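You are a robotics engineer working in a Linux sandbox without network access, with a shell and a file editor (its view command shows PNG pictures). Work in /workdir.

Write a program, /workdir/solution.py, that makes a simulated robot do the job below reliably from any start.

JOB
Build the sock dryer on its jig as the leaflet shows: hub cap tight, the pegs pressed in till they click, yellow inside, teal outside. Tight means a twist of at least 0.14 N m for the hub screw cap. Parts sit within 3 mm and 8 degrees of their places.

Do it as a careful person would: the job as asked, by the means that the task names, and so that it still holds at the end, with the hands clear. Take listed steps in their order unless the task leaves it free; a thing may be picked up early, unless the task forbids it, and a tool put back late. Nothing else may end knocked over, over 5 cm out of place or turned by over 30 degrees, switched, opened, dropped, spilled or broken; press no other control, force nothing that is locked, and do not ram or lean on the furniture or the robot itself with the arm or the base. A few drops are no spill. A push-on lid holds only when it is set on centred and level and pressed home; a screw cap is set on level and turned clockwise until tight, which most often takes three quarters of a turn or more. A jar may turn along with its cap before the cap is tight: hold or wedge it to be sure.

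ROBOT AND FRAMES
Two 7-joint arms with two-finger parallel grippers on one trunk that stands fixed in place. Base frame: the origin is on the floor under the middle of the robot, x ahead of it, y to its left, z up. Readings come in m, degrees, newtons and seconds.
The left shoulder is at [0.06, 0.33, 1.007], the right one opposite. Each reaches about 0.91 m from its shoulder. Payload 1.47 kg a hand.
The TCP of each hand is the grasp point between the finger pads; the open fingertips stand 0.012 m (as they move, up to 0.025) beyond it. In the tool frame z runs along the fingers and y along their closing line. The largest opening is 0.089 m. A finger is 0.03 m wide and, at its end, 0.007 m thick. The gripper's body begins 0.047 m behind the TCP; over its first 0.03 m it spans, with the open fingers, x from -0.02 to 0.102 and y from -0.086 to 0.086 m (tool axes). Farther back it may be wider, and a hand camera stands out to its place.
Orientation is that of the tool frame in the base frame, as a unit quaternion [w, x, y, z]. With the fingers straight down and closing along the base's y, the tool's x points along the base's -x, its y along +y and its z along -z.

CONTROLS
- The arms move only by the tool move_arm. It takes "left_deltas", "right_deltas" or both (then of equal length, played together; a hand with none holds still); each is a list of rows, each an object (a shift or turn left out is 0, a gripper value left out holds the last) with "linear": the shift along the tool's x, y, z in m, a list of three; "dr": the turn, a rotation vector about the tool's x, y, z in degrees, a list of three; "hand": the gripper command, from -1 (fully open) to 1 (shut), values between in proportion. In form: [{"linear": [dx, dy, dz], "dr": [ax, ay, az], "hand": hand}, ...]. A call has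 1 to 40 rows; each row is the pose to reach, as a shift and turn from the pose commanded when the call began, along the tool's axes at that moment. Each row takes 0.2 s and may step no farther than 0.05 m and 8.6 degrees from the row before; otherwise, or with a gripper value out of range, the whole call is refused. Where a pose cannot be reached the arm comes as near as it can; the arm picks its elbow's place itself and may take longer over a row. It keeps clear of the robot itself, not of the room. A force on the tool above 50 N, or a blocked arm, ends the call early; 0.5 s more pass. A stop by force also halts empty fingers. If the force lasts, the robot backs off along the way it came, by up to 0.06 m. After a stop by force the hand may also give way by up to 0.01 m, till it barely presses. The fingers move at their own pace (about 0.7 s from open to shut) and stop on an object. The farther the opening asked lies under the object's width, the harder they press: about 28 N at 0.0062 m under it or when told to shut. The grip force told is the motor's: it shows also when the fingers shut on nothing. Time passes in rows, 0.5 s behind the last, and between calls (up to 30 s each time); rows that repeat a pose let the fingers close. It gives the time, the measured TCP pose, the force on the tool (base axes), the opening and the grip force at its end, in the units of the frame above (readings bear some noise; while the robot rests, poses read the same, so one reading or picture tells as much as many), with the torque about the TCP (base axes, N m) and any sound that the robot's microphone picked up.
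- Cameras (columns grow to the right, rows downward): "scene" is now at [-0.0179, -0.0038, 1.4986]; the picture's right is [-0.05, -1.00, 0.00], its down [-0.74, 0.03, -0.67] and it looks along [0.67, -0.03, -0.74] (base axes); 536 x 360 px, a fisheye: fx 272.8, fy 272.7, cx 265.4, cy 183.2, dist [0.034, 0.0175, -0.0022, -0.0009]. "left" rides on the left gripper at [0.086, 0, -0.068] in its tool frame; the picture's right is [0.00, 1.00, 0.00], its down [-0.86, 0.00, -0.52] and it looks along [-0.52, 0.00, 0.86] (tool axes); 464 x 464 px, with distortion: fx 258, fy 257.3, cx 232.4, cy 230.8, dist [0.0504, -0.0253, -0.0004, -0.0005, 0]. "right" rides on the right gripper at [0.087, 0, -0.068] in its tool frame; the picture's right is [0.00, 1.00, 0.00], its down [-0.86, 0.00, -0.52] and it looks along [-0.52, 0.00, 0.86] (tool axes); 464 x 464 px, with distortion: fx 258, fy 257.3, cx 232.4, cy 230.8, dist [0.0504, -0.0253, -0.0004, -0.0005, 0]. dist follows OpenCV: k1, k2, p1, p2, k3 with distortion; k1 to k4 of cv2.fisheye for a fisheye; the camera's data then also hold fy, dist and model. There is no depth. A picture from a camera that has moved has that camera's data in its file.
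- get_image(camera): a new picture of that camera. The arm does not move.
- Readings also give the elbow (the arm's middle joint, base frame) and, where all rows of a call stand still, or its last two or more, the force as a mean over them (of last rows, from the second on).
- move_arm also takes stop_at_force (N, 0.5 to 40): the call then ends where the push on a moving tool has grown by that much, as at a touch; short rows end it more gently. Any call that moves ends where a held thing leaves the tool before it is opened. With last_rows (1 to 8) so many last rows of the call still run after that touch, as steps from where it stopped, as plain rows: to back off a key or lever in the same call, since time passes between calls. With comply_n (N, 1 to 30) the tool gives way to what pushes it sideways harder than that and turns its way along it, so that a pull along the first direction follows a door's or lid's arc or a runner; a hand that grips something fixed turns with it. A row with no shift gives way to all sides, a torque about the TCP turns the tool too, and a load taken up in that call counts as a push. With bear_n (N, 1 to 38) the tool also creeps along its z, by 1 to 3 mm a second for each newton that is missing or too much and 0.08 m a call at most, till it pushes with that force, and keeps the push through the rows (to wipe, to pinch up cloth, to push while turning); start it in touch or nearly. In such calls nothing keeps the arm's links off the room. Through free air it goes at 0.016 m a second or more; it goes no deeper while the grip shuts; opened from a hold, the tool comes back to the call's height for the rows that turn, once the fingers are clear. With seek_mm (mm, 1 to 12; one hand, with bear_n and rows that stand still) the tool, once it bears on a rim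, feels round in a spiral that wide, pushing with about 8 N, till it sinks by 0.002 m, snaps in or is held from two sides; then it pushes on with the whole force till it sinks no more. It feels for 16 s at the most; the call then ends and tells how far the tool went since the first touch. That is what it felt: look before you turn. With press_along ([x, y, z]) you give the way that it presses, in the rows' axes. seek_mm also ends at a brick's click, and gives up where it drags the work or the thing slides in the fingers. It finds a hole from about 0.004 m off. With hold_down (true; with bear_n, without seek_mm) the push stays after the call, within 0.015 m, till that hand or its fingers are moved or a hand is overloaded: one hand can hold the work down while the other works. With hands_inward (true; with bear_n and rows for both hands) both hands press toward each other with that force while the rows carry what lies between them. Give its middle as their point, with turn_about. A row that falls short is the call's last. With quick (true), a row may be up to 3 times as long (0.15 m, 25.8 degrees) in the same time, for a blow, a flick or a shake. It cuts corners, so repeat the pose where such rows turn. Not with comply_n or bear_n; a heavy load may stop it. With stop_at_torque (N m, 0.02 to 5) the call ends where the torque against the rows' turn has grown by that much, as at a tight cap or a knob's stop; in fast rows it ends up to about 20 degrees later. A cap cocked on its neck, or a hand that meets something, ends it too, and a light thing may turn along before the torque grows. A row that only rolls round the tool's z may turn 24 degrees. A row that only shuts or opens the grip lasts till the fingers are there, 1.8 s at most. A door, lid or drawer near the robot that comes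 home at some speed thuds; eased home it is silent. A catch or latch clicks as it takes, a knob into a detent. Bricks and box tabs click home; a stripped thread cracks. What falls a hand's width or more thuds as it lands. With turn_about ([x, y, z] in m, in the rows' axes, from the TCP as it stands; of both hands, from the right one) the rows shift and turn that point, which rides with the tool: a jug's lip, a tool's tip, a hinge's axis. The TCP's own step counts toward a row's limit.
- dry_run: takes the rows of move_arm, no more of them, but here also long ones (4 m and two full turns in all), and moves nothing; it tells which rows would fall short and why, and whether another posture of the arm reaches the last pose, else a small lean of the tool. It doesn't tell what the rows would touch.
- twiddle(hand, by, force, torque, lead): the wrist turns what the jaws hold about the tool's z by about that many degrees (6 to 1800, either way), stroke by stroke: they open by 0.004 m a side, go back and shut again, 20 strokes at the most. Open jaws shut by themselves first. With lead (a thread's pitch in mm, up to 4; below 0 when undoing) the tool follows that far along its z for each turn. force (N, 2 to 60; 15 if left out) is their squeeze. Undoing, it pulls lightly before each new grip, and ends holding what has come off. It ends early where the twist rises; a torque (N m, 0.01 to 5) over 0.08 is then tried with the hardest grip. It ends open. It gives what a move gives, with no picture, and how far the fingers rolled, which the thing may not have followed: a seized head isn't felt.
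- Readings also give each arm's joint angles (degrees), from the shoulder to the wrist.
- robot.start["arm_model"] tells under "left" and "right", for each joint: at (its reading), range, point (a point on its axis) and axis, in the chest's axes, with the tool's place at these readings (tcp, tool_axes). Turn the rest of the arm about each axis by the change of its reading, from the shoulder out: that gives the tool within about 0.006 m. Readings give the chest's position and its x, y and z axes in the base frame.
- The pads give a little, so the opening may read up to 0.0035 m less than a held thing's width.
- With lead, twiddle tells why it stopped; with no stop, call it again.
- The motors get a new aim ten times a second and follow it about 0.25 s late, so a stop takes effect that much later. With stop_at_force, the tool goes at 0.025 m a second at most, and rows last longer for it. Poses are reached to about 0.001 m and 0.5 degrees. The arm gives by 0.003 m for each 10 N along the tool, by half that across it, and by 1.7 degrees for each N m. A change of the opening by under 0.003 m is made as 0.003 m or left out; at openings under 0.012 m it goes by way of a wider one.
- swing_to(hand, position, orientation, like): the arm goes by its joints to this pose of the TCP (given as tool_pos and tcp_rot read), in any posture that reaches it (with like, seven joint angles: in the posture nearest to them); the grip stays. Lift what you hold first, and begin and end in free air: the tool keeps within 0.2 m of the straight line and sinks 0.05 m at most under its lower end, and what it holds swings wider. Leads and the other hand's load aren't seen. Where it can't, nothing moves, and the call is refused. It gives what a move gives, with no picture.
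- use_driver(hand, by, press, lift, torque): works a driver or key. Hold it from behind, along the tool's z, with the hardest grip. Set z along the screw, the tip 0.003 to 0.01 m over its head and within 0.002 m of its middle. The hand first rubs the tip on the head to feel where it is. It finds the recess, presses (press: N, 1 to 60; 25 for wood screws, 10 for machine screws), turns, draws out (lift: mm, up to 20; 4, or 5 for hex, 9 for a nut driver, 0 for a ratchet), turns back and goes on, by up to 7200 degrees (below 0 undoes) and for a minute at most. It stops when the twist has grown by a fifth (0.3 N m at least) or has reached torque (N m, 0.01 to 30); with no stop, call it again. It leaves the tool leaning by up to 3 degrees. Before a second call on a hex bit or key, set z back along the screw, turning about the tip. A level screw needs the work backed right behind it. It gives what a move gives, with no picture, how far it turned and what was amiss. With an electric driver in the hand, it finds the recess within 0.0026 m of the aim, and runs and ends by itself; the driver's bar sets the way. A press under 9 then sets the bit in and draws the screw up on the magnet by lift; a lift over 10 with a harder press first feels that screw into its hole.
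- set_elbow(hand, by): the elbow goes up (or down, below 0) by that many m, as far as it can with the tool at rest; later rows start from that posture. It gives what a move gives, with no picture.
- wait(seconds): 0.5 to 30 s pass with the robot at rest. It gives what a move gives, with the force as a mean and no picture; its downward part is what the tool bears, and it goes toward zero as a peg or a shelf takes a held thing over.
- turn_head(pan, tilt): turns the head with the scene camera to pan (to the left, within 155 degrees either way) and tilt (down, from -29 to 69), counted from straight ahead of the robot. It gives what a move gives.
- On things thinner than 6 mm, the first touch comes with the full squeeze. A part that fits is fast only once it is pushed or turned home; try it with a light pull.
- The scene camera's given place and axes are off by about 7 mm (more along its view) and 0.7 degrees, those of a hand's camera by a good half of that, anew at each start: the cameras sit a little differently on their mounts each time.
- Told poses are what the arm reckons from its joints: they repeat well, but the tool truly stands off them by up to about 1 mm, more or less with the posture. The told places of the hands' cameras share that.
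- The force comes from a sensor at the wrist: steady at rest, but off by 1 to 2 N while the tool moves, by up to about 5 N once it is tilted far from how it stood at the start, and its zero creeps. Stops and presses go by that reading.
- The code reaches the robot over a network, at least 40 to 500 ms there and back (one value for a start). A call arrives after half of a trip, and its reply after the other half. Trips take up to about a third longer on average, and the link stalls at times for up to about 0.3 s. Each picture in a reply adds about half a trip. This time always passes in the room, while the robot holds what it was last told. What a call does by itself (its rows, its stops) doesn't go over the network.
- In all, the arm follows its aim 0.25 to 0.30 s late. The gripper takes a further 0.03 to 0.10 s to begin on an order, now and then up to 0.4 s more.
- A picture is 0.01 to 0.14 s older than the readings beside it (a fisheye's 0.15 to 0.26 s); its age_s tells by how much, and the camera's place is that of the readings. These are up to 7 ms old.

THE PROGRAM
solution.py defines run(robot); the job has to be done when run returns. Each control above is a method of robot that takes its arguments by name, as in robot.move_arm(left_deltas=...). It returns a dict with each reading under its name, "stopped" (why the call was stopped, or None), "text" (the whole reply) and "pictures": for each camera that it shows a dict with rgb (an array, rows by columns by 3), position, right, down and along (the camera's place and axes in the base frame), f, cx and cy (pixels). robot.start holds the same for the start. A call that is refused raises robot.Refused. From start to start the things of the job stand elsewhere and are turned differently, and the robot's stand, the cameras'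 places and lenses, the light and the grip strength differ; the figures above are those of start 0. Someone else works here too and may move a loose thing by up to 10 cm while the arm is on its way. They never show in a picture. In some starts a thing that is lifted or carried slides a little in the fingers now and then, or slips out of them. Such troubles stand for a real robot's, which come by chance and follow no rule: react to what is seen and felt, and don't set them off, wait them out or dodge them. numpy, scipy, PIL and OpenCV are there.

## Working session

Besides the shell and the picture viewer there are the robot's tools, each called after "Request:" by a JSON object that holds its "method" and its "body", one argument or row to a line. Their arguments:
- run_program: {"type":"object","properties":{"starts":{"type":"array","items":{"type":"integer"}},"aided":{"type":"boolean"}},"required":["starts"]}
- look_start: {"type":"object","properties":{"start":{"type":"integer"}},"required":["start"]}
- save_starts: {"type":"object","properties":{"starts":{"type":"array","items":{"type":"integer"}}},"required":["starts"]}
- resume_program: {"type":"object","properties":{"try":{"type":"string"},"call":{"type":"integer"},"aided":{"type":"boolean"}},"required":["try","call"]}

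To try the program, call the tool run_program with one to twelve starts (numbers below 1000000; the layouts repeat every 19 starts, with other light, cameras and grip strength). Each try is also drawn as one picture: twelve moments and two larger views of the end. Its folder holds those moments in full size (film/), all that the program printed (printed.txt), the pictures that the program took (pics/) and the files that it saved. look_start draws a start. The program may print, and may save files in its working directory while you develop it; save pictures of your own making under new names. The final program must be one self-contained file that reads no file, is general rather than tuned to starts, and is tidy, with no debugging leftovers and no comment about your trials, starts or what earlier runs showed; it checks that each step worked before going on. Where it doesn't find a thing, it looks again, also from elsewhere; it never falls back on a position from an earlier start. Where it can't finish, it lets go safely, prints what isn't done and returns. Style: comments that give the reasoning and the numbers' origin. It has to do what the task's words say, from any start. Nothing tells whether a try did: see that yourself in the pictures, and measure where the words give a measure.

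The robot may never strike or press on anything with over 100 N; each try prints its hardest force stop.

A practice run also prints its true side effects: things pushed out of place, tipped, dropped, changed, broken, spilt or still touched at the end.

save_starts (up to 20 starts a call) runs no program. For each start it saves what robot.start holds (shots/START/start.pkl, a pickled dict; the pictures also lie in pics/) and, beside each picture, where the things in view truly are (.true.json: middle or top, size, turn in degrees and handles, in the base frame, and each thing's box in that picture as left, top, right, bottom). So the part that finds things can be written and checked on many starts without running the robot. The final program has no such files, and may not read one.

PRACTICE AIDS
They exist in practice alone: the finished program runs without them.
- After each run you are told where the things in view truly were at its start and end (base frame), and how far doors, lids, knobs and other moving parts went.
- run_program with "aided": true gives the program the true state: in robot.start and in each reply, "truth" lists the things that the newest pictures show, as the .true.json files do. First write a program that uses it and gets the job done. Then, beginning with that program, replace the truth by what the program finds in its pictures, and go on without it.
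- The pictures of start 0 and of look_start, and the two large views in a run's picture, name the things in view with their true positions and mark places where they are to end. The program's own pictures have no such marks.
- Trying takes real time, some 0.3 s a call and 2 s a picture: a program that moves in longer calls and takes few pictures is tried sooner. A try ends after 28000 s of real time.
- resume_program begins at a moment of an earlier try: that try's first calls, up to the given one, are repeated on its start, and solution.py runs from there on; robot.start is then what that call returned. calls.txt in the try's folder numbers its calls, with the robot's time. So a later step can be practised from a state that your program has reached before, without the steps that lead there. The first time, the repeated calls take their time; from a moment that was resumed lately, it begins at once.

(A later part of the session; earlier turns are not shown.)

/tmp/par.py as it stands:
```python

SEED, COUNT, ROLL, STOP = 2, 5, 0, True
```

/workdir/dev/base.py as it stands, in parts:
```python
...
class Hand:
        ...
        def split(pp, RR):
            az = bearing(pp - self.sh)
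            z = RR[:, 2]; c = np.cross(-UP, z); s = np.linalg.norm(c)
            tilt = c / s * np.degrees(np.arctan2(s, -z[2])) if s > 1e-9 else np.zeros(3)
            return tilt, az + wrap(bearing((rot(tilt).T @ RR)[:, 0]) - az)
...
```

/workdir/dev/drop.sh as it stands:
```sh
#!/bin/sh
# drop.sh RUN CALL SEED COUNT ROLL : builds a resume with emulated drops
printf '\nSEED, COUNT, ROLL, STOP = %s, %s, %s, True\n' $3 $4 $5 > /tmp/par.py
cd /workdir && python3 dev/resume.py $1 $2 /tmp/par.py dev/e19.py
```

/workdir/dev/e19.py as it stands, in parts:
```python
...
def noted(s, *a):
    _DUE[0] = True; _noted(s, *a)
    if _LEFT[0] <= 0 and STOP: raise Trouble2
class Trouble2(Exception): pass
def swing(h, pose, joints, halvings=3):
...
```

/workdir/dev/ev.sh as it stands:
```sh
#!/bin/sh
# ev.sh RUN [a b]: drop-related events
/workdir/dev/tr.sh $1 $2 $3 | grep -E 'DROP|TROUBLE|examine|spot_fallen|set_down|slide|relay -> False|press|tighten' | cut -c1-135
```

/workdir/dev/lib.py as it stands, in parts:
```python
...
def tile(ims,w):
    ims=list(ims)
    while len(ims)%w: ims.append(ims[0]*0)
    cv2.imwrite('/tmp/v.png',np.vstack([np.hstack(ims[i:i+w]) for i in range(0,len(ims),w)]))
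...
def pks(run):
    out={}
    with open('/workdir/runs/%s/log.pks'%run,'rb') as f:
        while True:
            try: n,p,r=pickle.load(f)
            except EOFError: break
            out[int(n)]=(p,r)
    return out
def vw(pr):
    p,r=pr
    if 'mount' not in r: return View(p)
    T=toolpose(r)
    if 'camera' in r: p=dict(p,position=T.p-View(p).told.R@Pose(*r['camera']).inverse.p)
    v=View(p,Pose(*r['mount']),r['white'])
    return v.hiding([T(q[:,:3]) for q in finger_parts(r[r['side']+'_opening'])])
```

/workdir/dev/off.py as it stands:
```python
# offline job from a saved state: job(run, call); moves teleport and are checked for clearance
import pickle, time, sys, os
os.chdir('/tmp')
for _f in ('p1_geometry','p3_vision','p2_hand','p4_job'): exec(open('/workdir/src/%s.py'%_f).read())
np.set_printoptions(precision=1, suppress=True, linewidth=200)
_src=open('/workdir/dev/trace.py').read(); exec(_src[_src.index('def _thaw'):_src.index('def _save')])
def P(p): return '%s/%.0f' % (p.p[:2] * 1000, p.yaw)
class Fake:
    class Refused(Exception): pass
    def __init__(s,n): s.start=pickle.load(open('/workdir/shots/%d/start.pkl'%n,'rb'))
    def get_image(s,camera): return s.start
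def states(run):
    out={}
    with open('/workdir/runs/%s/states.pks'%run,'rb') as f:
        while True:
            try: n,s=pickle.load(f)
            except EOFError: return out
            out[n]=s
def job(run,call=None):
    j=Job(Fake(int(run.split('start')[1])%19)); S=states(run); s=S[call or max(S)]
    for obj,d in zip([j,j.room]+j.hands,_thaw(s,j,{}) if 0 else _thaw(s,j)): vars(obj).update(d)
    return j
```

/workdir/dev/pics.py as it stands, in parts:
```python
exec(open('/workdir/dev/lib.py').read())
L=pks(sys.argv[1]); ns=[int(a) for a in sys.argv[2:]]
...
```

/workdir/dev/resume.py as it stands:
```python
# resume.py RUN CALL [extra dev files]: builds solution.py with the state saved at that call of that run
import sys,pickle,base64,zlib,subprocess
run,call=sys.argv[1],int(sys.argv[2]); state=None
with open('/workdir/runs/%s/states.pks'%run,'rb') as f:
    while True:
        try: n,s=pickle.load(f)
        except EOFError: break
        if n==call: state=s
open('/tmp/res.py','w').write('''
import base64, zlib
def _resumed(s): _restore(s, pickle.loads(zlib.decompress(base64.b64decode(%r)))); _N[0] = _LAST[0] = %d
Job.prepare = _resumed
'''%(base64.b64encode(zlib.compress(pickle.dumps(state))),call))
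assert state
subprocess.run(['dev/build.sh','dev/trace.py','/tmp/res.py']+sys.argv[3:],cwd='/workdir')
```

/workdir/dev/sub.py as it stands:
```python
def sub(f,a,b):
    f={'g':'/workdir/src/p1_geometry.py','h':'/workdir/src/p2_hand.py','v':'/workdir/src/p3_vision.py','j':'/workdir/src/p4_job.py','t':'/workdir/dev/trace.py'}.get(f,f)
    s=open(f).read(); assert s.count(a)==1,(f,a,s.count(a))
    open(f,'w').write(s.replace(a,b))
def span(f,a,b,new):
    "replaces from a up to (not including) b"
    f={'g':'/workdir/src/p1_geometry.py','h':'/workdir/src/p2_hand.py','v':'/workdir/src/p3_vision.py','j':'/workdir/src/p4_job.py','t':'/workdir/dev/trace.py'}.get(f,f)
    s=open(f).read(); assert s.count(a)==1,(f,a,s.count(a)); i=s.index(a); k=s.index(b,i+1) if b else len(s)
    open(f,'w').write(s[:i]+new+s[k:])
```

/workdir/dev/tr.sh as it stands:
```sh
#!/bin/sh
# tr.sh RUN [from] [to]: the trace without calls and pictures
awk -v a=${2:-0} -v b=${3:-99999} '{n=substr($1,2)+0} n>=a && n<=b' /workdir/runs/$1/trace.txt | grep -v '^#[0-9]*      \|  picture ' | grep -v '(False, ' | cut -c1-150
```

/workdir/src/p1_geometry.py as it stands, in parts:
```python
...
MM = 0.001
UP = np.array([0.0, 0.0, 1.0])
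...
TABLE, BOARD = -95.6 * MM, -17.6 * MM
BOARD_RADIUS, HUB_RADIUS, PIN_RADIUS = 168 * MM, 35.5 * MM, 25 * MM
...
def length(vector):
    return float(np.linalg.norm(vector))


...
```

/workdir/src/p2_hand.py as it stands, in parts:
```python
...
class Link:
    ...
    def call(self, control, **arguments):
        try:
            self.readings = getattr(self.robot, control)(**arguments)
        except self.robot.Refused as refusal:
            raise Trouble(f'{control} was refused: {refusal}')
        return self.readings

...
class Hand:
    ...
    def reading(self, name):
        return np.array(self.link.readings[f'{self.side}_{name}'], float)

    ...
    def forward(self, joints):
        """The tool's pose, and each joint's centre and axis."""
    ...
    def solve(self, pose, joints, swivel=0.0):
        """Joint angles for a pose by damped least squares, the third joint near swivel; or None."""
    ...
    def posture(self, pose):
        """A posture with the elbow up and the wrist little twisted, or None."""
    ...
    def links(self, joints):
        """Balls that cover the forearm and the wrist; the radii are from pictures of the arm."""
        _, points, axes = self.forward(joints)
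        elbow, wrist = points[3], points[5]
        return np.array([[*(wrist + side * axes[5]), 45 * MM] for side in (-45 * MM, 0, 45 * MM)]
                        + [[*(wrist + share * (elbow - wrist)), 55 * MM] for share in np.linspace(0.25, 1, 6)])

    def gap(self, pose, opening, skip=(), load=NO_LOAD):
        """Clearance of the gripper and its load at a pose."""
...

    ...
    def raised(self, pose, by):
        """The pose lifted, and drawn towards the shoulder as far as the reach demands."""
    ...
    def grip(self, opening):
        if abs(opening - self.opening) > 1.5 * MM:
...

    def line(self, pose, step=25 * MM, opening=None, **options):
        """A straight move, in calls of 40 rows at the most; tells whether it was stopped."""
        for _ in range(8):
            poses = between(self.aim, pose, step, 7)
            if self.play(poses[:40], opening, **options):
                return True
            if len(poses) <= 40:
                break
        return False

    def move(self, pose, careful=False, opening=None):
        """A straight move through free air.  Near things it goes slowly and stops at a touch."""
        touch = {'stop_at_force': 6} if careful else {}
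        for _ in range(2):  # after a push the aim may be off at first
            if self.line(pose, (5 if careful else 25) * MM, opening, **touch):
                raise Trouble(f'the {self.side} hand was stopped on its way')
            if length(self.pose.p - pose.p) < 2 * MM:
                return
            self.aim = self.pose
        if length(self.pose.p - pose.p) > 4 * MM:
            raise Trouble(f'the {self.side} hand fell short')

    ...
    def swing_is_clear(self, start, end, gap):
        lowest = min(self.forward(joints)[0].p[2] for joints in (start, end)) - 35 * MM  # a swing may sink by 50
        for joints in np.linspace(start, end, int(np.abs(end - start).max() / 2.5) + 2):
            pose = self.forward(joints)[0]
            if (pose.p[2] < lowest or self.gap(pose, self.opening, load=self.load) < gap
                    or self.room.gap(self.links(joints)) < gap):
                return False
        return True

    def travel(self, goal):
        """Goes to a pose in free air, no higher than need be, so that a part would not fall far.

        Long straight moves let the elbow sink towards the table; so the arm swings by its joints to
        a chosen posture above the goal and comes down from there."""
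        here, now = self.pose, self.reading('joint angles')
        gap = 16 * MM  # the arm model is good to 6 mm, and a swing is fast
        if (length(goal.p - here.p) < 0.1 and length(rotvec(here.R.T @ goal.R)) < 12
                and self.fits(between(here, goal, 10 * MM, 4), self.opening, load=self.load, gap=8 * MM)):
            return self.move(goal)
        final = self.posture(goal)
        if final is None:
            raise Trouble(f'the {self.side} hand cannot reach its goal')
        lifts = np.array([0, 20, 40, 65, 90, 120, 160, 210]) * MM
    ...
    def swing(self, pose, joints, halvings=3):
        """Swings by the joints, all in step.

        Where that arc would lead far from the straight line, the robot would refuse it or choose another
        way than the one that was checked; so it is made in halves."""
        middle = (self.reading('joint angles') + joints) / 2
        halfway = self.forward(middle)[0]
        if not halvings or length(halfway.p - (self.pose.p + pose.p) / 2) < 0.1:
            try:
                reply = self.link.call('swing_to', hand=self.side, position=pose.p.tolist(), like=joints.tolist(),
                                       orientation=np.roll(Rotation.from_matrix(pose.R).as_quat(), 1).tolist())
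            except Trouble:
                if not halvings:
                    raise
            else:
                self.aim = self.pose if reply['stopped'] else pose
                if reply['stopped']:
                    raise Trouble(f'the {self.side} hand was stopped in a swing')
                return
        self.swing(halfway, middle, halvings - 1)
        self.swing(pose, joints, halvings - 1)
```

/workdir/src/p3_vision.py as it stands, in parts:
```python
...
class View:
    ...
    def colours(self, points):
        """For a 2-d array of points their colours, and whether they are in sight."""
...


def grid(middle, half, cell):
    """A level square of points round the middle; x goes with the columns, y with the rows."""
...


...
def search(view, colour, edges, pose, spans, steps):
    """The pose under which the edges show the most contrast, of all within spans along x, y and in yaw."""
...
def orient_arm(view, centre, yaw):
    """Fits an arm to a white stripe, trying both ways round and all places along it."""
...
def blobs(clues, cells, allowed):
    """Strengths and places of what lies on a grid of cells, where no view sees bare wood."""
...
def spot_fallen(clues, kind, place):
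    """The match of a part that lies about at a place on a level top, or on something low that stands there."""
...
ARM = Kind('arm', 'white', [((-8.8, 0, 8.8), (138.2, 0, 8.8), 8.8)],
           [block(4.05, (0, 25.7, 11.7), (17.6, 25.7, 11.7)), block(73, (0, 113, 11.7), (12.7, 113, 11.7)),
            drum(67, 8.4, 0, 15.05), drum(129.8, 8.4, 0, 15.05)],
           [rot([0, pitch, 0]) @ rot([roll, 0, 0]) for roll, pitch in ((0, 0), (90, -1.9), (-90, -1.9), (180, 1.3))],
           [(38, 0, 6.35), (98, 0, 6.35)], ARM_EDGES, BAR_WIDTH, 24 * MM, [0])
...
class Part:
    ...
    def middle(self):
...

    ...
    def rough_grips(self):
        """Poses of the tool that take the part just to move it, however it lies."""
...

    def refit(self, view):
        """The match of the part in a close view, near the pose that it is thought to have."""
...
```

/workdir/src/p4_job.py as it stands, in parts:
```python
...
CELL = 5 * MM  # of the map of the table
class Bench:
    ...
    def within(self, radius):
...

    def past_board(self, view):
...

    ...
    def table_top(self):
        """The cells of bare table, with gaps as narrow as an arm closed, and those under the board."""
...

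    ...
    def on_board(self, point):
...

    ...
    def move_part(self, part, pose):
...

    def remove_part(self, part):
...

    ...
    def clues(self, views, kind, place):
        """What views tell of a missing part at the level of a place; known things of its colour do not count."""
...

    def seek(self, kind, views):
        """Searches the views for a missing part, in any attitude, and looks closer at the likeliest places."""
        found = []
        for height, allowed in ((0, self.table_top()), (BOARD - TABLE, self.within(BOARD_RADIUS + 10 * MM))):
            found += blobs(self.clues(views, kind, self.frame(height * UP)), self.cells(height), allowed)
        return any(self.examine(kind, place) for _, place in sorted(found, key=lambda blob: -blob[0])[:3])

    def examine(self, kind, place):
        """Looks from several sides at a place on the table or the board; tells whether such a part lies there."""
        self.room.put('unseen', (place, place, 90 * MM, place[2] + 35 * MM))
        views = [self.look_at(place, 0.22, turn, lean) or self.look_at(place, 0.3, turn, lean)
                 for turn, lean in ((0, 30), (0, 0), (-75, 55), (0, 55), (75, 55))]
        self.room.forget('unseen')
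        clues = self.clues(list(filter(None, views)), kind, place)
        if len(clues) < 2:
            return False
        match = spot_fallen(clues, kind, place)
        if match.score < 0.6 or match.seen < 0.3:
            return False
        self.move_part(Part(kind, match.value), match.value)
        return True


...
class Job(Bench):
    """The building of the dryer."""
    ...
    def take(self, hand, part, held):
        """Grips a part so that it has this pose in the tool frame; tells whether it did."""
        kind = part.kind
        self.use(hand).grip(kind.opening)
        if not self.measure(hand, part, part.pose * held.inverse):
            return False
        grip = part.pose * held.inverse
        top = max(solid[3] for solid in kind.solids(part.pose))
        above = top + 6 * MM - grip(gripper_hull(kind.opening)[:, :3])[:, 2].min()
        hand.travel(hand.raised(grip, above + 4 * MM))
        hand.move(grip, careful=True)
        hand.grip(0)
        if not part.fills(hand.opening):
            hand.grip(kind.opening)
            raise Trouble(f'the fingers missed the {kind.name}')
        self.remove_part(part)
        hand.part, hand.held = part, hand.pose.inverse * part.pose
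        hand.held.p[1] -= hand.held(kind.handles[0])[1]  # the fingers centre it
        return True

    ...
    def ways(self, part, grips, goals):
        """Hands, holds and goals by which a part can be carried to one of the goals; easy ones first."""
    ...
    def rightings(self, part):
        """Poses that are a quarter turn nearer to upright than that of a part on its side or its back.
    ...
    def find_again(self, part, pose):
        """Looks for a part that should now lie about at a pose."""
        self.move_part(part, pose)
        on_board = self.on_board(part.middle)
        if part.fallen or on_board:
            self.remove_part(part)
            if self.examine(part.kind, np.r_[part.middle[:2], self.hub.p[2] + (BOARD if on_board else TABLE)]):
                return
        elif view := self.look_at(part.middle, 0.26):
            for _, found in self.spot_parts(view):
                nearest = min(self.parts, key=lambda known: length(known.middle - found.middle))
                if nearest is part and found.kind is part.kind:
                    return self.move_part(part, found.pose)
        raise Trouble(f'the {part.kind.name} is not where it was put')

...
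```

```bash
cd /workdir && for r in "1238 1246" "1339 1348" "1440 1447"; do set -- $r; awk -v a=$1 -v b=$2 '{n=substr($1,2)+0} n>=a && n<=b' runs/043_start66/trace.txt | grep -v 'fit \|picture' | sed 's/  */ /g; s/stop_at_//; s/Tz.*w 0.0//; s/stopped in row/SR/; s/(right hand): the force on the tool//' | cut -c1-110 | grep -A4 measure | grep -v "force': 6"; awk -v a=$1 -v b=$2 '{n=substr($1,2)+0} n>=a && n<=b' runs/043_start66/trace.txt | grep -B1 "force': 10" | sed 's/  */ /g; s/stop_at_//; s/Tz.*w 0.0//; s/stopped in row/SR/; s/(right hand): the force on the tool//' | cut -c1-120; done; python3 - <<'E'
exec(open('/workdir/dev/lib.py').read())
L=pks('043_start66'); ks=[k for k in L if 1434<k<1470]; print(ks)
ims=[]
for k in (ks[0],ks[1]):
    im=np.ascontiguousarray(L[k][0]['rgb'][::-1,::-1,::-1]); cv2.putText(im,str(k),(5,20),0,0.7,(0,0,255),2); ims.append(im)
tile(ims,2)
E
```

```text
#1239 measure -> (True, '[ 783.2 -196.1 735.7]/73.0')
#1240 move_ r 2 [ 747. -190.2 795.8] F [-0.6 -0.8 -0.2]  
#1242 move_ r 7 {'force': 4} [ 747.8 -189.9 770.6] F [-0.2 -1. 0.3]  ['SR 7  changed by as much as was asked; 
#1242 touch -> 0.0
#1243 move_ r 1 [ 747.3 -190.2 770.5] F [-0.2 -1.3 2.6]  
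#1244 move_ r 18 {'force': 10} [ 662.6 -159.2 768.9] F [-0.7 -1.4 -0.5]  
#1339 measure -> (True, '[ 765.2 -197.2 735.7]/77.2')
#1340 move_ r 2 [ 737.1 -181.4 793.1] F [-0.5 -0.5 -1.4]  
#1342 move_ r 7 {'force': 4} [ 737.6 -181.5 769.3] F [-0.4 -0.8 -0.6]  ['SR 6  changed by as much as was asked
#1342 touch -> 0.8
#1343 move_ r 1 [ 737.3 -181.7 769.3] F [-0.4 -0.5 1.4]  
#1344 move_ r 36 {'force': 10} [ 559.4 -150.7 767.5] F [-0.3 -0.3 -1.1]  
#1440 measure -> (True, '[ 665.3 -168.5 735.7]/79.5')
#1441 swing r 0 [ 637.3 -150.4 858.1] F [-0.4 0.1 -1.1]  
#1444 move_ r 7 {'force': 4} [ 637.9 -150.6 768.4] F [-0.8 0. -0.4]  ['SR 7  changed by as much as was asked; 
#1445 move_ r 1 [ 638.1 -150.5 768.3] F [-0.6 0.1 1.6]  
#1446 move_ r 18 {'force': 10} [ 573.7 -151.6 767.7] F [-1.7 0.8 1.4]  ['SR 15  passed its limit at 50 N (the readings a
[1440, 1452, 1455, 1459, 1464, 1469]
```

View /tmp/v.png

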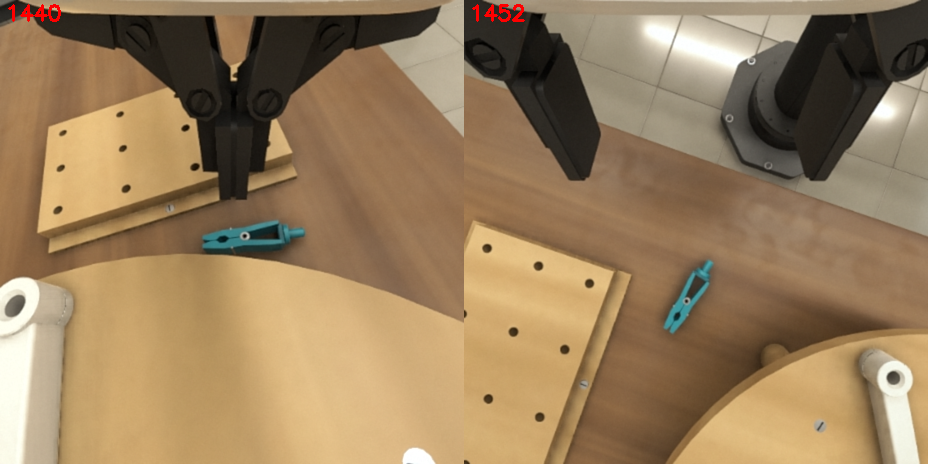

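```bash
cd /workdir && cat > /tmp/ed.py <<'E'
exec(open('/workdir/dev/sub.py').read())
sub('j', '''        hand.grip(0)
        before = part.middle
''', '''        if part.fallen:  # it may lag behind by half the way, and the fingers are not to run off its end
            way = way * min(1, 45 * MM / length(way))
        hand.grip(0)
        before = part.middle
''')
sub('j', '''        if len(clues) < 2:
            return False
        match = spot_fallen(clues, kind, place)
''', '''        near = blobs(clues, grid(place, 0.1, CELL), 1) if len(clues) > 1 else []
        if not near:
            return False
        match = spot_fallen(clues, kind, near[0][1])
''')
sub('/workdir/dev/e19.py', '''    if _LEFT[0] <= 0 and STOP: raise Trouble2
''', '''    _END[0] = _LEFT[0] <= 0 and STOP
_END = [False]; _fit_one = Job.fit_one
def fit_one(s, kind):
    if _END[0] and not any(p.fallen for p in s.parts): raise Trouble2
    return _fit_one(s, kind)
Job.fit_one = fit_one
''')
E
python3 /tmp/ed.py
sed -i 's/cut -c1-135/grep -v "relay -> False\\|emulated\\|fit_one TROUBLE" | sed "s,array,,g; s,teal peg ,,g; s,  *, ,g; s,((.*), ,," | cut -c1-100/' dev/ev.sh; dev/drop.sh 037_start67 56 3 5 1
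```

```text
(no output)
```

Request:
{"method": "resume_program", "body": {
  "try": "037_start67",
  "call": 56
}}

```text
start 67: the program ran to its end; ended at 1641 s after 828 calls; force stops 0; side effects: none; picture: runs/044_start67/film.png
truly, at the start (base frame, m): sock dryer arm middle [0.509, 0.247, 0.739], turned 93.0 degrees; sock dryer arm middle [0.597, 0.318, 0.739], turned 81.0 degrees; sock dryer arm middle [0.662, 0.348, 0.739], turned 79.0 degrees; sock dryer arm middle [0.72, 0.311, 0.739], turned 88.0 degrees; sock dryer arm middle [0.765, 0.347, 0.739], turned 86.0 degrees; sock dryer arm middle [0.859, 0.297, 0.739], turned 89.0 degrees; yellow sock peg middle [0.604, -0.228, 0.767], turned 0.0 degrees; teal sock peg middle [0.712, -0.228, 0.767], turned 0.0 degrees; yellow sock peg middle [0.604, -0.27, 0.767], turned 0.0 degrees; teal sock peg middle [0.712, -0.27, 0.767], turned 0.0 degrees; yellow sock peg middle [0.604, -0.312, 0.767], turned 0.0 degrees; teal sock peg middle [0.712, -0.312, 0.767], turned 0.0 degrees; yellow sock peg middle [0.658, -0.228, 0.767], turned 0.0 degrees; teal sock peg middle [0.766, -0.228, 0.767], turned 0.0 degrees; yellow sock peg middle [0.658, -0.27, 0.767], turned 0.0 degrees; teal sock peg middle [0.766, -0.27, 0.767], turned 0.0 degrees
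truly, at the end (base frame, m): sock dryer arm middle [0.506, 0.102, 0.738], turned 41.0 degrees; sock dryer arm middle [0.788, 0.075, 0.817], turned 30.0 degrees; sock dryer arm middle [0.615, 0.364, 0.738], turned 178.0 degrees; sock dryer arm middle [0.633, -0.015, 0.817], turned -150.0 degrees; sock dryer arm middle [0.522, -0.237, 0.738], turned -90.0 degrees; sock dryer arm middle [0.705, 0.385, 0.739], turned 89.0 degrees; yellow sock peg middle [0.604, -0.228, 0.767], turned 0.0 degrees; teal sock peg middle [0.712, -0.228, 0.767], turned 0.0 degrees; yellow sock peg middle [0.604, -0.27, 0.767], turned 0.0 degrees; teal sock peg middle [0.712, -0.27, 0.767], turned 0.0 degrees; yellow sock peg middle [0.604, -0.312, 0.767], turned 0.0 degrees; teal sock peg middle [0.712, -0.312, 0.767], turned 0.0 degrees; yellow sock peg middle [0.658, -0.228, 0.767], turned 0.0 degrees; teal sock peg middle [0.766, -0.228, 0.767], turned 0.0 degrees; yellow sock peg middle [0.658, -0.27, 0.767], turned 0.0 degrees; teal sock peg middle [0.766, -0.27, 0.767], turned 0.0 degrees
Looking again, as emulated slip.
Looking again, as emulated slip.
Looking again, as the left hand has no clear way to its goal.
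Looking again, as emulated slip.
Looking again, as the right hand has no clear way to its goal.
Looking again, as the left hand has no clear way to its goal.
Looking again, as the left hand has no clear way to its goal.
Looking again, as the left hand has no clear way to its goal.
Giving up, as the left hand was stopped on its way.
Not done: 4 x arm still to be fitted; 1 x cap still to be fitted; 6 x yellow peg still to be fitted; 6 x teal peg still to be fitted; the cap is not tight.
```

```bash
cd /workdir && dev/ev.sh 044_start67 | sed 's/arm //' | head -44
```

```text
sed: -e expression #1, char 50: unknown option to 's'
```

```bash
cd /workdir && cat > dev/ev.sh <<'E'
#!/bin/sh
# ev.sh RUN [a b]: drop-related events
/workdir/dev/tr.sh $1 $2 $3 | grep -E 'DROP|TROUBLE|examine|set_down|slide |press|tighten' | grep -v 'emulated\|fit_one TROUBLE' | sed -E 's/array//g; s/(teal peg|yellow peg|arm) //g; s/ +/ /g; s/\(\(\[[^]]*\]\), //; s/([0-9])\.[0-9]*([] ])/\1\2/g' | cut -c1-100
E
dev/ev.sh 044_start67 | head -44
```

```text
#71 DROP [524 137 913]
#125 examine -> '[901 66 947] rest2 askew [-0 -0 0] yaw -84')
#164 DROP [623 173 932]
#227 examine -> '[612 148 816 ] rest2 yaw -1')
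#237 examine -> '[900 70 948] rest0 askew [-0 0 0] yaw -81')
#245 set_down ('[615 366 738 ] rest2 yaw 180', 'left', -15, -15, 0.0132)
#263 set_down ('[632 164 816] rest0 yaw 120', 'left', 52, -163, 0.0132)
#263 lower TROUBLE the left hand has no clear way to its goal
#263 set_down TROUBLE the left hand has no clear way to its goal
#263 relay TROUBLE the left hand has no clear way to its goal
#263 set_down ('[615 365 738 ] rest2 yaw 178', 'left', 52, 52, 0.0132)
#321 examine -> '[900 61 951] rest3 askew [-0 -0 -0] yaw -83')
#330 examine -> '[885 76 946] rest3 askew [-0 0 -0] yaw -48')
#370 DROP [674 177 923 ]
#424 examine -> '[900 64 953] rest0 askew [-0 0 0] yaw -82')
#433 examine -> '[881 79 939] rest2 askew [-0 -0 -0] yaw -41')
#433 examine -> False)
#452 examine -> '[717 178 815] rest3 yaw -7')
#452 slide ('[858 232 729]/89.5', ([-155.9, 90 , 0 ]), 'tilt 35 yaw -2')
#468 slide -> [704 320 729]/89.2
#476 set_down ('[ 521 -237 737] rest3 yaw -90', 'left', 15, 15, 0.0119)
#496 set_down ('[555 30 816 ] rest2 yaw 180', 'right', 52, -36, 0.0119)
#496 lower TROUBLE the right hand has no clear way to its goal
#496 set_down TROUBLE the right hand has no clear way to its goal
#496 relay TROUBLE the right hand has no clear way to its goal
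#497 set_down ('[ 521 -237 737] rest3 yaw -90', 'right', 52, 52, 0.0119)
#553 examine -> '[905 62 952] rest0 askew [-0 0 0] yaw -75')
#562 examine -> '[916 100 982] rest1 askew [-0 0 0] yaw -6')
#562 examine -> False)
#581 examine -> '[616 365 738 ] rest2 yaw 178')
#590 set_down ('[632 164 816] rest0 yaw 120', 'left', 52, 162, 0.0132)
#590 lower TROUBLE the left hand has no clear way to its goal
#590 set_down TROUBLE the left hand has no clear way to its goal
#590 relay TROUBLE the left hand has no clear way to its goal
#591 set_down ('[616 365 738 ] rest2 yaw 178', 'left', 52, 52, 0.0132)
#649 examine -> '[900 71 951] rest3 askew [-0 -0 -0] yaw -81')
#658 examine -> '[899 144 974] rest3 askew [ 0 -0 -0] yaw -141')
#658 examine -> False)
#678 examine -> '[616 365 738 ] rest2 yaw 178')
#687 set_down ('[632 164 816] rest0 yaw 120', 'left', 52, -30, 0.0132)
#687 lower TROUBLE the left hand has no clear way to its goal
#687 set_down TROUBLE the left hand has no clear way to its goal
#687 relay TROUBLE the left hand has no clear way to its goal
#688 set_down ('[616 365 738 ] rest2 yaw 178', 'left', 52, 52, 0.0132)
```

```bash
cd /workdir; cat > /tmp/ed.py <<'E'
exec(open('/workdir/dev/sub.py').read())
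span('j', '''    def seek(self, kind, views):''', '''    def examine(''', '''    def traces(self, views, kind, floor):
        """Strengths and places of what the views show of a missing part on the table or the board."""
        # Cells at the very edge are left out: behind them stands the white leaflet.
        top = self.table_top() if floor == TABLE else self.within(BOARD_RADIUS)
        cells = self.cells(floor - TABLE)
        return blobs(self.clues(views, kind, cells[0, 0]), cells, cv2.erode(np.uint8(top), np.ones((3, 3))))

    def seek(self, kind, views):
        """Searches the views for a missing part, in any attitude, and looks closer at the likeliest places."""
        found = sorted(self.traces(views, kind, TABLE) + self.traces(views, kind, BOARD), key=lambda blob: -blob[0])
        return any(self.examine(kind, place) for _, place in found[:3])

''')
span('j', '''        clues = self.clues(list(filter(None, views)), kind, place)''', '''        self.move_part(Part(kind, match.value)''', '''        views, floor = list(filter(None, views)), BOARD if self.on_board(place) else TABLE
        near = [at for _, at in self.traces(views, kind, floor) if length(at - place) < 0.1] if len(views) > 1 else []
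        if not near:
            return False
        match = spot_fallen(self.clues(views, kind, place), kind, near[0])
        if match.score < 0.6 or match.seen < 0.3 or match.value(kind.middle)[2] > near[0][2] + 45 * MM:
            return False
''')
sub('j', '''            if self.examine(part.kind, np.r_[part.middle[:2], self.hub.p[2] + (BOARD if on_board else TABLE)]):
''', '''            if self.examine(part.kind, part.middle):
''')
sub('j', '''        on_board = self.on_board(part.middle)
        if part.fallen or on_board:''', '''        if part.fallen or self.on_board(part.middle):''')
E
python3 /tmp/ed.py; cat > dev/t13.py <<'E'
exec(open('/workdir/dev/off.py').read())
S=states('044_start67'); c=max(k for k in S if k<263); j=job('044_start67',c)
for p in list(j.parts):
    if p.middle[2]>0.9: j.remove_part(p)
part=[p for p in j.parts if p.fallen][0]
n=0
for h,held,goal in itertools.islice(j.ways(part,part.rough_grips(),j.rightings(part)),0,24,4):
    a=part.pose*held.inverse+0.028*UP; b=goal*held.inverse+0.028*UP
    qa,qb=h.posture(a),h.posture(b); print(h.side,np.int32(qa),np.int32(qb) if qb is not None else None, 'tool z',b.R[:,2])
    h.part,h.held=part,held; skip=[part]
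    for lift in (0.09,0.21):
        A,B=h.raised(a,lift),h.raised(b,lift); fa,fb=h.solve(A,qa,qa[2]),h.solve(B,qb,qb[2])
        if fa is None or fb is None: print(' unsolved',fa is None,fb is None); continue
        P_=[h.forward(q)[0] for q in np.linspace(fa,fb,30)]
        print('  sink %.0f gap %.0f'%((min(A.p[2],B.p[2])-min(p.p[2] for p in P_))*1000, min(h.gap(p,.013,skip,h.load) for p in P_)*1000),end='')
    print(); h.part=None
E
python3 dev/t13.py
```

```text
left [ -8  32   0 148  -8 -52   0] [-13  60   0  78  74 102 -50] tool z [-0.1 -1.   0. ]
  sink 144 gap -102  sink 121 gap 34
left [ -8  32   0 148  -8 -52   0] [  2  28   0 141 125  83 -81] tool z [ 0.6 -0.8  0. ]
  sink 138 gap -94  sink 93 gap 40
left [ -8  40   0 147  -7 -67  -1] [-12  43   0 109  89  90 -63] tool z [ 0.2 -1.   0. ]
  sink 165 gap -132  sink 139 gap 22
left [ -8  40   0 147  -7 -67  -1] [ 19  24   0 150 161  85 -88] tool z [ 0.8 -0.6  0. ]
  sink 152 gap -117  sink 96 gap 40
```

```bash
cd /workdir && cat > /tmp/ed.py <<'E'
exec(open('/workdir/dev/sub.py').read())
span('h', '''        lowest = min(self.forward(joints)[0].p[2]''', '''        return True

    def travel''', '''        for joints in np.linspace(start, end, int(np.abs(end - start).max() / 2.5) + 2):
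            if (self.gap(self.forward(joints)[0], self.opening, load=self.load) < gap
                    or self.room.gap(self.links(joints)) < gap):
                return False
''')
span('h', '''        Where that arc would lead far''', '''            try:
                reply = self.link.call('swing_to\'''', '''        Where that arc strays 0.2 m from the straight line or sags by 0.05 m, the robot refuses it or takes
        another way than the one that was checked; so arcs that come near those limits are made in halves."""
        postures = np.linspace(self.reading('joint angles'), joints, 9)
        way = np.array([self.forward(posture)[0].p for posture in postures])
        strays = np.linalg.norm(way - np.linspace(way[0], way[-1], 9), axis=1).max()
        if not halvings or strays < 0.1 and way[:, 2].min() > way[[0, -1], 2].min() - 35 * MM:
''')
sub('h', '''        self.swing(halfway, middle, halvings - 1)
''', '''        self.swing(self.forward(postures[4])[0], postures[4], halvings - 1)
''')
sub('h', '''120, 160, 210]) * MM''', '''120, 160, 210, 260]) * MM''')
E
python3 /tmp/ed.py; dev/drop.sh 037_start67 56 3 4 1
```

```text
(no output)
```

Request:
{"method": "resume_program", "body": {
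  "try": "037_start67",
  "call": 56
}}

```text
start 67: the program ran to its end; ended at 1653 s after 953 calls; force stops 0; side effects: sd arm0 on the floor; picture: runs/045_start67/film.png
truly, at the start (base frame, m): sock dryer arm middle [0.509, 0.247, 0.739], turned 93.0 degrees; sock dryer arm middle [0.597, 0.318, 0.739], turned 81.0 degrees; sock dryer arm middle [0.662, 0.348, 0.739], turned 79.0 degrees; sock dryer arm middle [0.72, 0.311, 0.739], turned 88.0 degrees; sock dryer arm middle [0.765, 0.347, 0.739], turned 86.0 degrees; sock dryer arm middle [0.859, 0.297, 0.739], turned 89.0 degrees; yellow sock peg middle [0.604, -0.228, 0.767], turned 0.0 degrees; teal sock peg middle [0.712, -0.228, 0.767], turned 0.0 degrees; yellow sock peg middle [0.604, -0.27, 0.767], turned 0.0 degrees; teal sock peg middle [0.712, -0.27, 0.767], turned 0.0 degrees; yellow sock peg middle [0.604, -0.312, 0.767], turned 0.0 degrees; teal sock peg middle [0.712, -0.312, 0.767], turned 0.0 degrees; yellow sock peg middle [0.658, -0.228, 0.767], turned 0.0 degrees; teal sock peg middle [0.766, -0.228, 0.767], turned 0.0 degrees; yellow sock peg middle [0.658, -0.27, 0.767], turned 0.0 degrees; teal sock peg middle [0.766, -0.27, 0.767], turned 0.0 degrees
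truly, at the end (base frame, m): sock dryer arm middle [0.343, 0.208, 0.008], turned 117.0 degrees; sock dryer arm middle [0.787, 0.074, 0.817], turned 31.0 degrees; sock dryer arm middle [0.71, -0.062, 0.817], turned -90.0 degrees; sock dryer arm middle [0.557, 0.003, 0.817], turned -171.0 degrees; sock dryer arm middle [0.788, -0.017, 0.817], turned -30.0 degrees; sock dryer arm middle [0.71, 0.118, 0.817], turned 90.0 degrees; yellow sock peg middle [0.604, -0.228, 0.767], turned 0.0 degrees; teal sock peg middle [0.712, -0.228, 0.767], turned 0.0 degrees; yellow sock peg middle [0.604, -0.27, 0.767], turned 0.0 degrees; teal sock peg middle [0.712, -0.27, 0.767], turned 0.0 degrees; yellow sock peg middle [0.604, -0.312, 0.767], turned 0.0 degrees; teal sock peg middle [0.712, -0.312, 0.767], turned 0.0 degrees; yellow sock peg middle [0.658, -0.228, 0.767], turned 0.0 degrees; teal sock peg middle [0.766, -0.228, 0.767], turned 0.0 degrees; yellow sock peg middle [0.658, -0.27, 0.767], turned 0.0 degrees; teal sock peg middle [0.766, -0.27, 0.767], turned 0.0 degrees
Looking again, as emulated slip.
Looking again, as emulated slip.
Looking again, as emulated slip.
Looking again, as emulated slip.
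Not done: 2 x arm still to be fitted; 1 x cap still to be fitted; 6 x yellow peg still to be fitted; 6 x teal peg still to be fitted; the cap is not tight.
```

```bash
cd /workdir && dev/ev.sh 045_start67 | head -40
```

```text
#71 DROP [523 136 911]
#125 examine -> False)
#134 examine -> False)
#146 examine -> False)
#187 DROP [623 172 934]
#254 examine -> '[654 118 816 ] rest2 yaw 8')
#266 examine -> False)
#275 examine -> False)
#284 examine -> False)
#292 set_down ('[615 366 738 ] rest2 yaw 180', 'left', 0, 0, 0.0132)
#309 set_down ('[657 175 816] rest0 yaw 110', 'left', 60, -3, 0.0132)
#367 DROP [740 158 878]
#421 examine -> '[829 209 738 ] rest1 yaw 161')
#430 examine -> False)
#439 examine -> False)
#451 examine -> False)
#478 slide ('[860 232 729]/90.4', ([-155.9, 90 , 0 ]), 'tilt 35 yaw -2')
#495 slide -> [704 320 729]/90.1
#509 DROP [742 134 879]
#563 examine -> '[802 232 747] rest1 askew [-0 0 -0] yaw 145')
#572 examine -> '[832 209 738 ] rest1 yaw 175')
#581 examine -> False)
#590 examine -> False)
#602 examine -> False)
#604 slide ('[849 191 765]/145.0', ([-99.6, 83.6, 0 ]), 'tilt 12 yaw -7')
#638 examine -> '[799 230 747] rest2 askew [-0 -1 -0 ] yaw 147')
#638 slide -> [814 220 765]/145.4
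#649 set_down ('[678 309 738 ] rest2 yaw 180', 'left', 42, 33, 0.0132)
#678 examine -> '[677 308 738 ] rest2 yaw 179')
#689 set_down ('[657 175 816] rest0 yaw 110', 'left', 60, -38, 0.0132)
#723 slide ('[896 194 735]/175.2', ([-155.9, 90 , 0 ]), 'tilt 12 yaw 52')
#747 examine -> '[825 212 738 ] rest1 yaw 175')
#747 slide -> [858 216 735]/175.2
#747 slide ('[889 198 735]/175.2', ([-137.9, 115.7, 0 ]), 'tilt 12 yaw 52')
#775 examine -> '[821 214 738 ] rest1 yaw 175')
#775 slide -> [854 226 735]/174.5
#775 slide ('[885 200 735]/174.9', ([-137.9, 115.7, 0 ]), 'tilt 12 yaw 52')
#809 examine -> '[817 217 738 ] rest1 yaw 175')
#809 slide -> [850 229 735]/174.9
#809 slide ('[881 202 735]/174.9', ([-137.9, 115.7, 0 ]), 'tilt 12 yaw 52')
```

```bash
cd /workdir && python3 - <<'E'
import re,glob,numpy as np
out=[]
for f in sorted(glob.glob('runs/0[234]*/trace.txt')):
    L=open(f).read().split('\n')
    for i,l in enumerate(L):
        m=re.search(r"slide \('\[(.*?)\]/.*?array\(\[(.*?)\]\), 'tilt (\d+) yaw (-?\d+)",l)
        if not m: continue
        p=np.array(m[1].split(),float); w=np.array(m[2].split(','),float)
        e=next((k for k in range(i+1,len(L)) if 'slide ->' in L[k] or 'slide TROUBLE' in L[k]),None)
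        if e is None or not any("force': 10" in x for x in L[i:e]) or any('examine' in x for x in L[i:e]): continue
        q=re.search(r'slide -> \[(.*?)\]',L[e]); side='l' if any("move_ l" in x and "force': 10" in x for x in L[i:e]) else 'r'
        az=np.degrees(np.arctan2(p[1]-(330 if side=='l' else -330),p[0]-60))
        out.append((int(m[3]),round(int(m[4])-az), round(float((np.array(q[1].split(),float)-p)@w/(w@w)),2) if q else 'T'))
print(sorted(out,key=lambda o:o[0]))
E
awk '{n=substr($1,2)+0} n>=747 && n<=760' runs/045_start67/trace.txt | grep 'move_\|touch' | sed 's/  */ /g; s/stop_at_//; s/Tz.*//' | cut -c1-90 | tail -7; dev/ev.sh 045_start67 810 | cut -c1-70 | grep -v 'slide ->\|False'
```

```text
[(0, 6, 0.95), (0, 9, 0.97), (0, 7, 0.96), (0, 5, 0.95), (0, 6, 0.96), (0, 6, 0.96), (12, 6, 0.99), (12, 6, 0.99), (12, 5, 0.98), (12, 5, 0.97), (12, 65, 0.98), (12, 6, 0.98), (12, 5, 0.98), (24, 5, 0.99), (24, 4, 0.98), (24, 37, 0.98), (24, 4, 0.98), (24, -63, 0.94), (24, 37, 1.0), (24, -62, 0.94), (24, 5, 1.0), (24, 5, 0.98), (24, 5, 1.0), (35, 4, 0.99), (35, 4, 0.99), (35, 3, 0.99), (35, 4, 1.0), (35, 5, 0.99), (35, 5, 1.0), (35, 4, 1.0), (35, -50, 0.95), (35, 5, 0.99), (35, 4, 1.0), (35, -21, 0.94), (35, 5, 0.99), (35, 5, 1.0), (45, 4, 1.0), (45, 4, 1.0)]
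#754 move_ l 7 {'force': 4} [804.1 219. 770.3] F [ 0.9 -0.9 1.8] 
#754 touch -> -1.3
#755 move_ l 1 [804.4 219. 770.3] F [ 0.6 -0.7 3.4] 
#756 move_ l 9 {'force': 10} [768.7 248.3 767.8] F [ 1.1 -0.7 0.7] 
#757 move_ l 1 [767.8 248.3 792.5] F [ 1.4 -1. 1. ] 
#758 move_ l 2 [767.7 248.3 792.4] F [ 1. -0.8 1. ] 
#759 move_ l 1 [766.9 248.6 812.4] F [ 0.9 -1. 0.7] 
#844 examine -> '[811 221 738 ] rest1 yaw 175')
#844 slide ('[875 206 735]/174.8', ([-137.9, 115.7, 0 ]), 'tilt 12 yaw
#878 examine -> '[807 223 738 ] rest1 yaw 174')
#878 slide ('[871 208 735]/174.5', ([-112.6, 65 , 0 ]), 'tilt 12 yaw 5
#912 examine -> '[798 226 738 ] rest1 yaw 174')
#912 slide ('[861 211 735]/174.1', ([-112.6, 65 , 0 ]), 'tilt 12 yaw 5
#947 examine -> '[786 231 738 ] rest1 yaw 174')
#947 slide ('[850 216 735]/174.5', ([-99.6, 83.6, 0 ]), 'tilt 0 yaw 52
#982 examine -> '[752 262 738 ] rest1 yaw 174')
#993 set_down ('[557 3 816] rest0 yaw -170', 'left', 52, -67, 0.0132)
```

```bash
cd /workdir && dev/tr.sh 044_start67 497 700 | grep survey | cut -c1-150; python3 - <<'E'
exec(open('/workdir/dev/off.py').read()); exec(open('/workdir/dev/lib.py').read().split("np.set_print")[1].split('\n',1)[1])
L=pks('044_start67'); j=job('044_start67')
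for k in [k for k in L if 497<k<535]:
    v=vw(L[k])
    for c,yaw in (([.522,-.237],90),([.616,.365],178)):
        c=np.r_[c,j.room.table]
        if v.colours(c[None,None])[1].all():
            m=orient_arm(j.past_board(v),c,yaw); print(k,c[:2]*1000,'%.2f %.2f'%(m.score,m.seen),end=' | ')
E
```

```text
#526 survey -> t t t y y y t t y y y t a[703.8 320.1 729.8]/89.3 c[ 830.4 -143.6  729.6]/0.0
#622 survey -> t t t y y t y y t y y t a[703.8 320.  729.6]/89.3 c[ 829.9 -143.4  729.6]/0.0
508 [ 522. -237.] 0.79 1.00 | 511 [ 522. -237.] 0.45 1.00 | 520 [616. 365.] 0.41 1.00 | 523 [616. 365.] 0.39 1.00 | 526 [616. 365.] 0.27 0.58 | 532 [616. 365.] 1.00 0.03 | 
```

```bash
cd /workdir && python3 - <<'E'
exec(open('/workdir/dev/off.py').read()); exec(open('/workdir/dev/lib.py').read().split("np.set_print")[1].split('\n',1)[1])
import glob,re
L=pks('044_start67'); j=job('044_start67')
for k in [k for k in L if 468<k<496]:
    v=vw(L[k]); c=np.array([.717,.178,j.hub.p[2]+BOARD]) if k<476 else np.r_[.521,-.237,j.room.table]
    m=orient_arm(v,c,-7 if k<476 else 90); m2=Part(ARM,m.value).refit(v); print(k,'%.2f %.2f'%(m2.score,m2.seen),end=' | ')
S=[]
for f in glob.glob('/workdir/runs/037_*/trace.txt')+glob.glob('/workdir/runs/028_*/trace.txt'):
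    T=open(f).read().split('\n'); kind=None
    for a,b in zip(T,T[1:]):
        if 'plan ->' in a or 'STATE' in a: kind='arm' in a if 'STATE' in a else kind
        if kind and '  fit ' in a and 'measure ->' in b: S.append(float(a.split()[-2]))
print(len(S),np.percentile(S,[0,2,5,10,25,50])*100)
E
```

```text
472 0.73 1.00 | 492 0.73 1.00 | 147 [ 86.   95.9  96.3  98.   99.  100. ]
```

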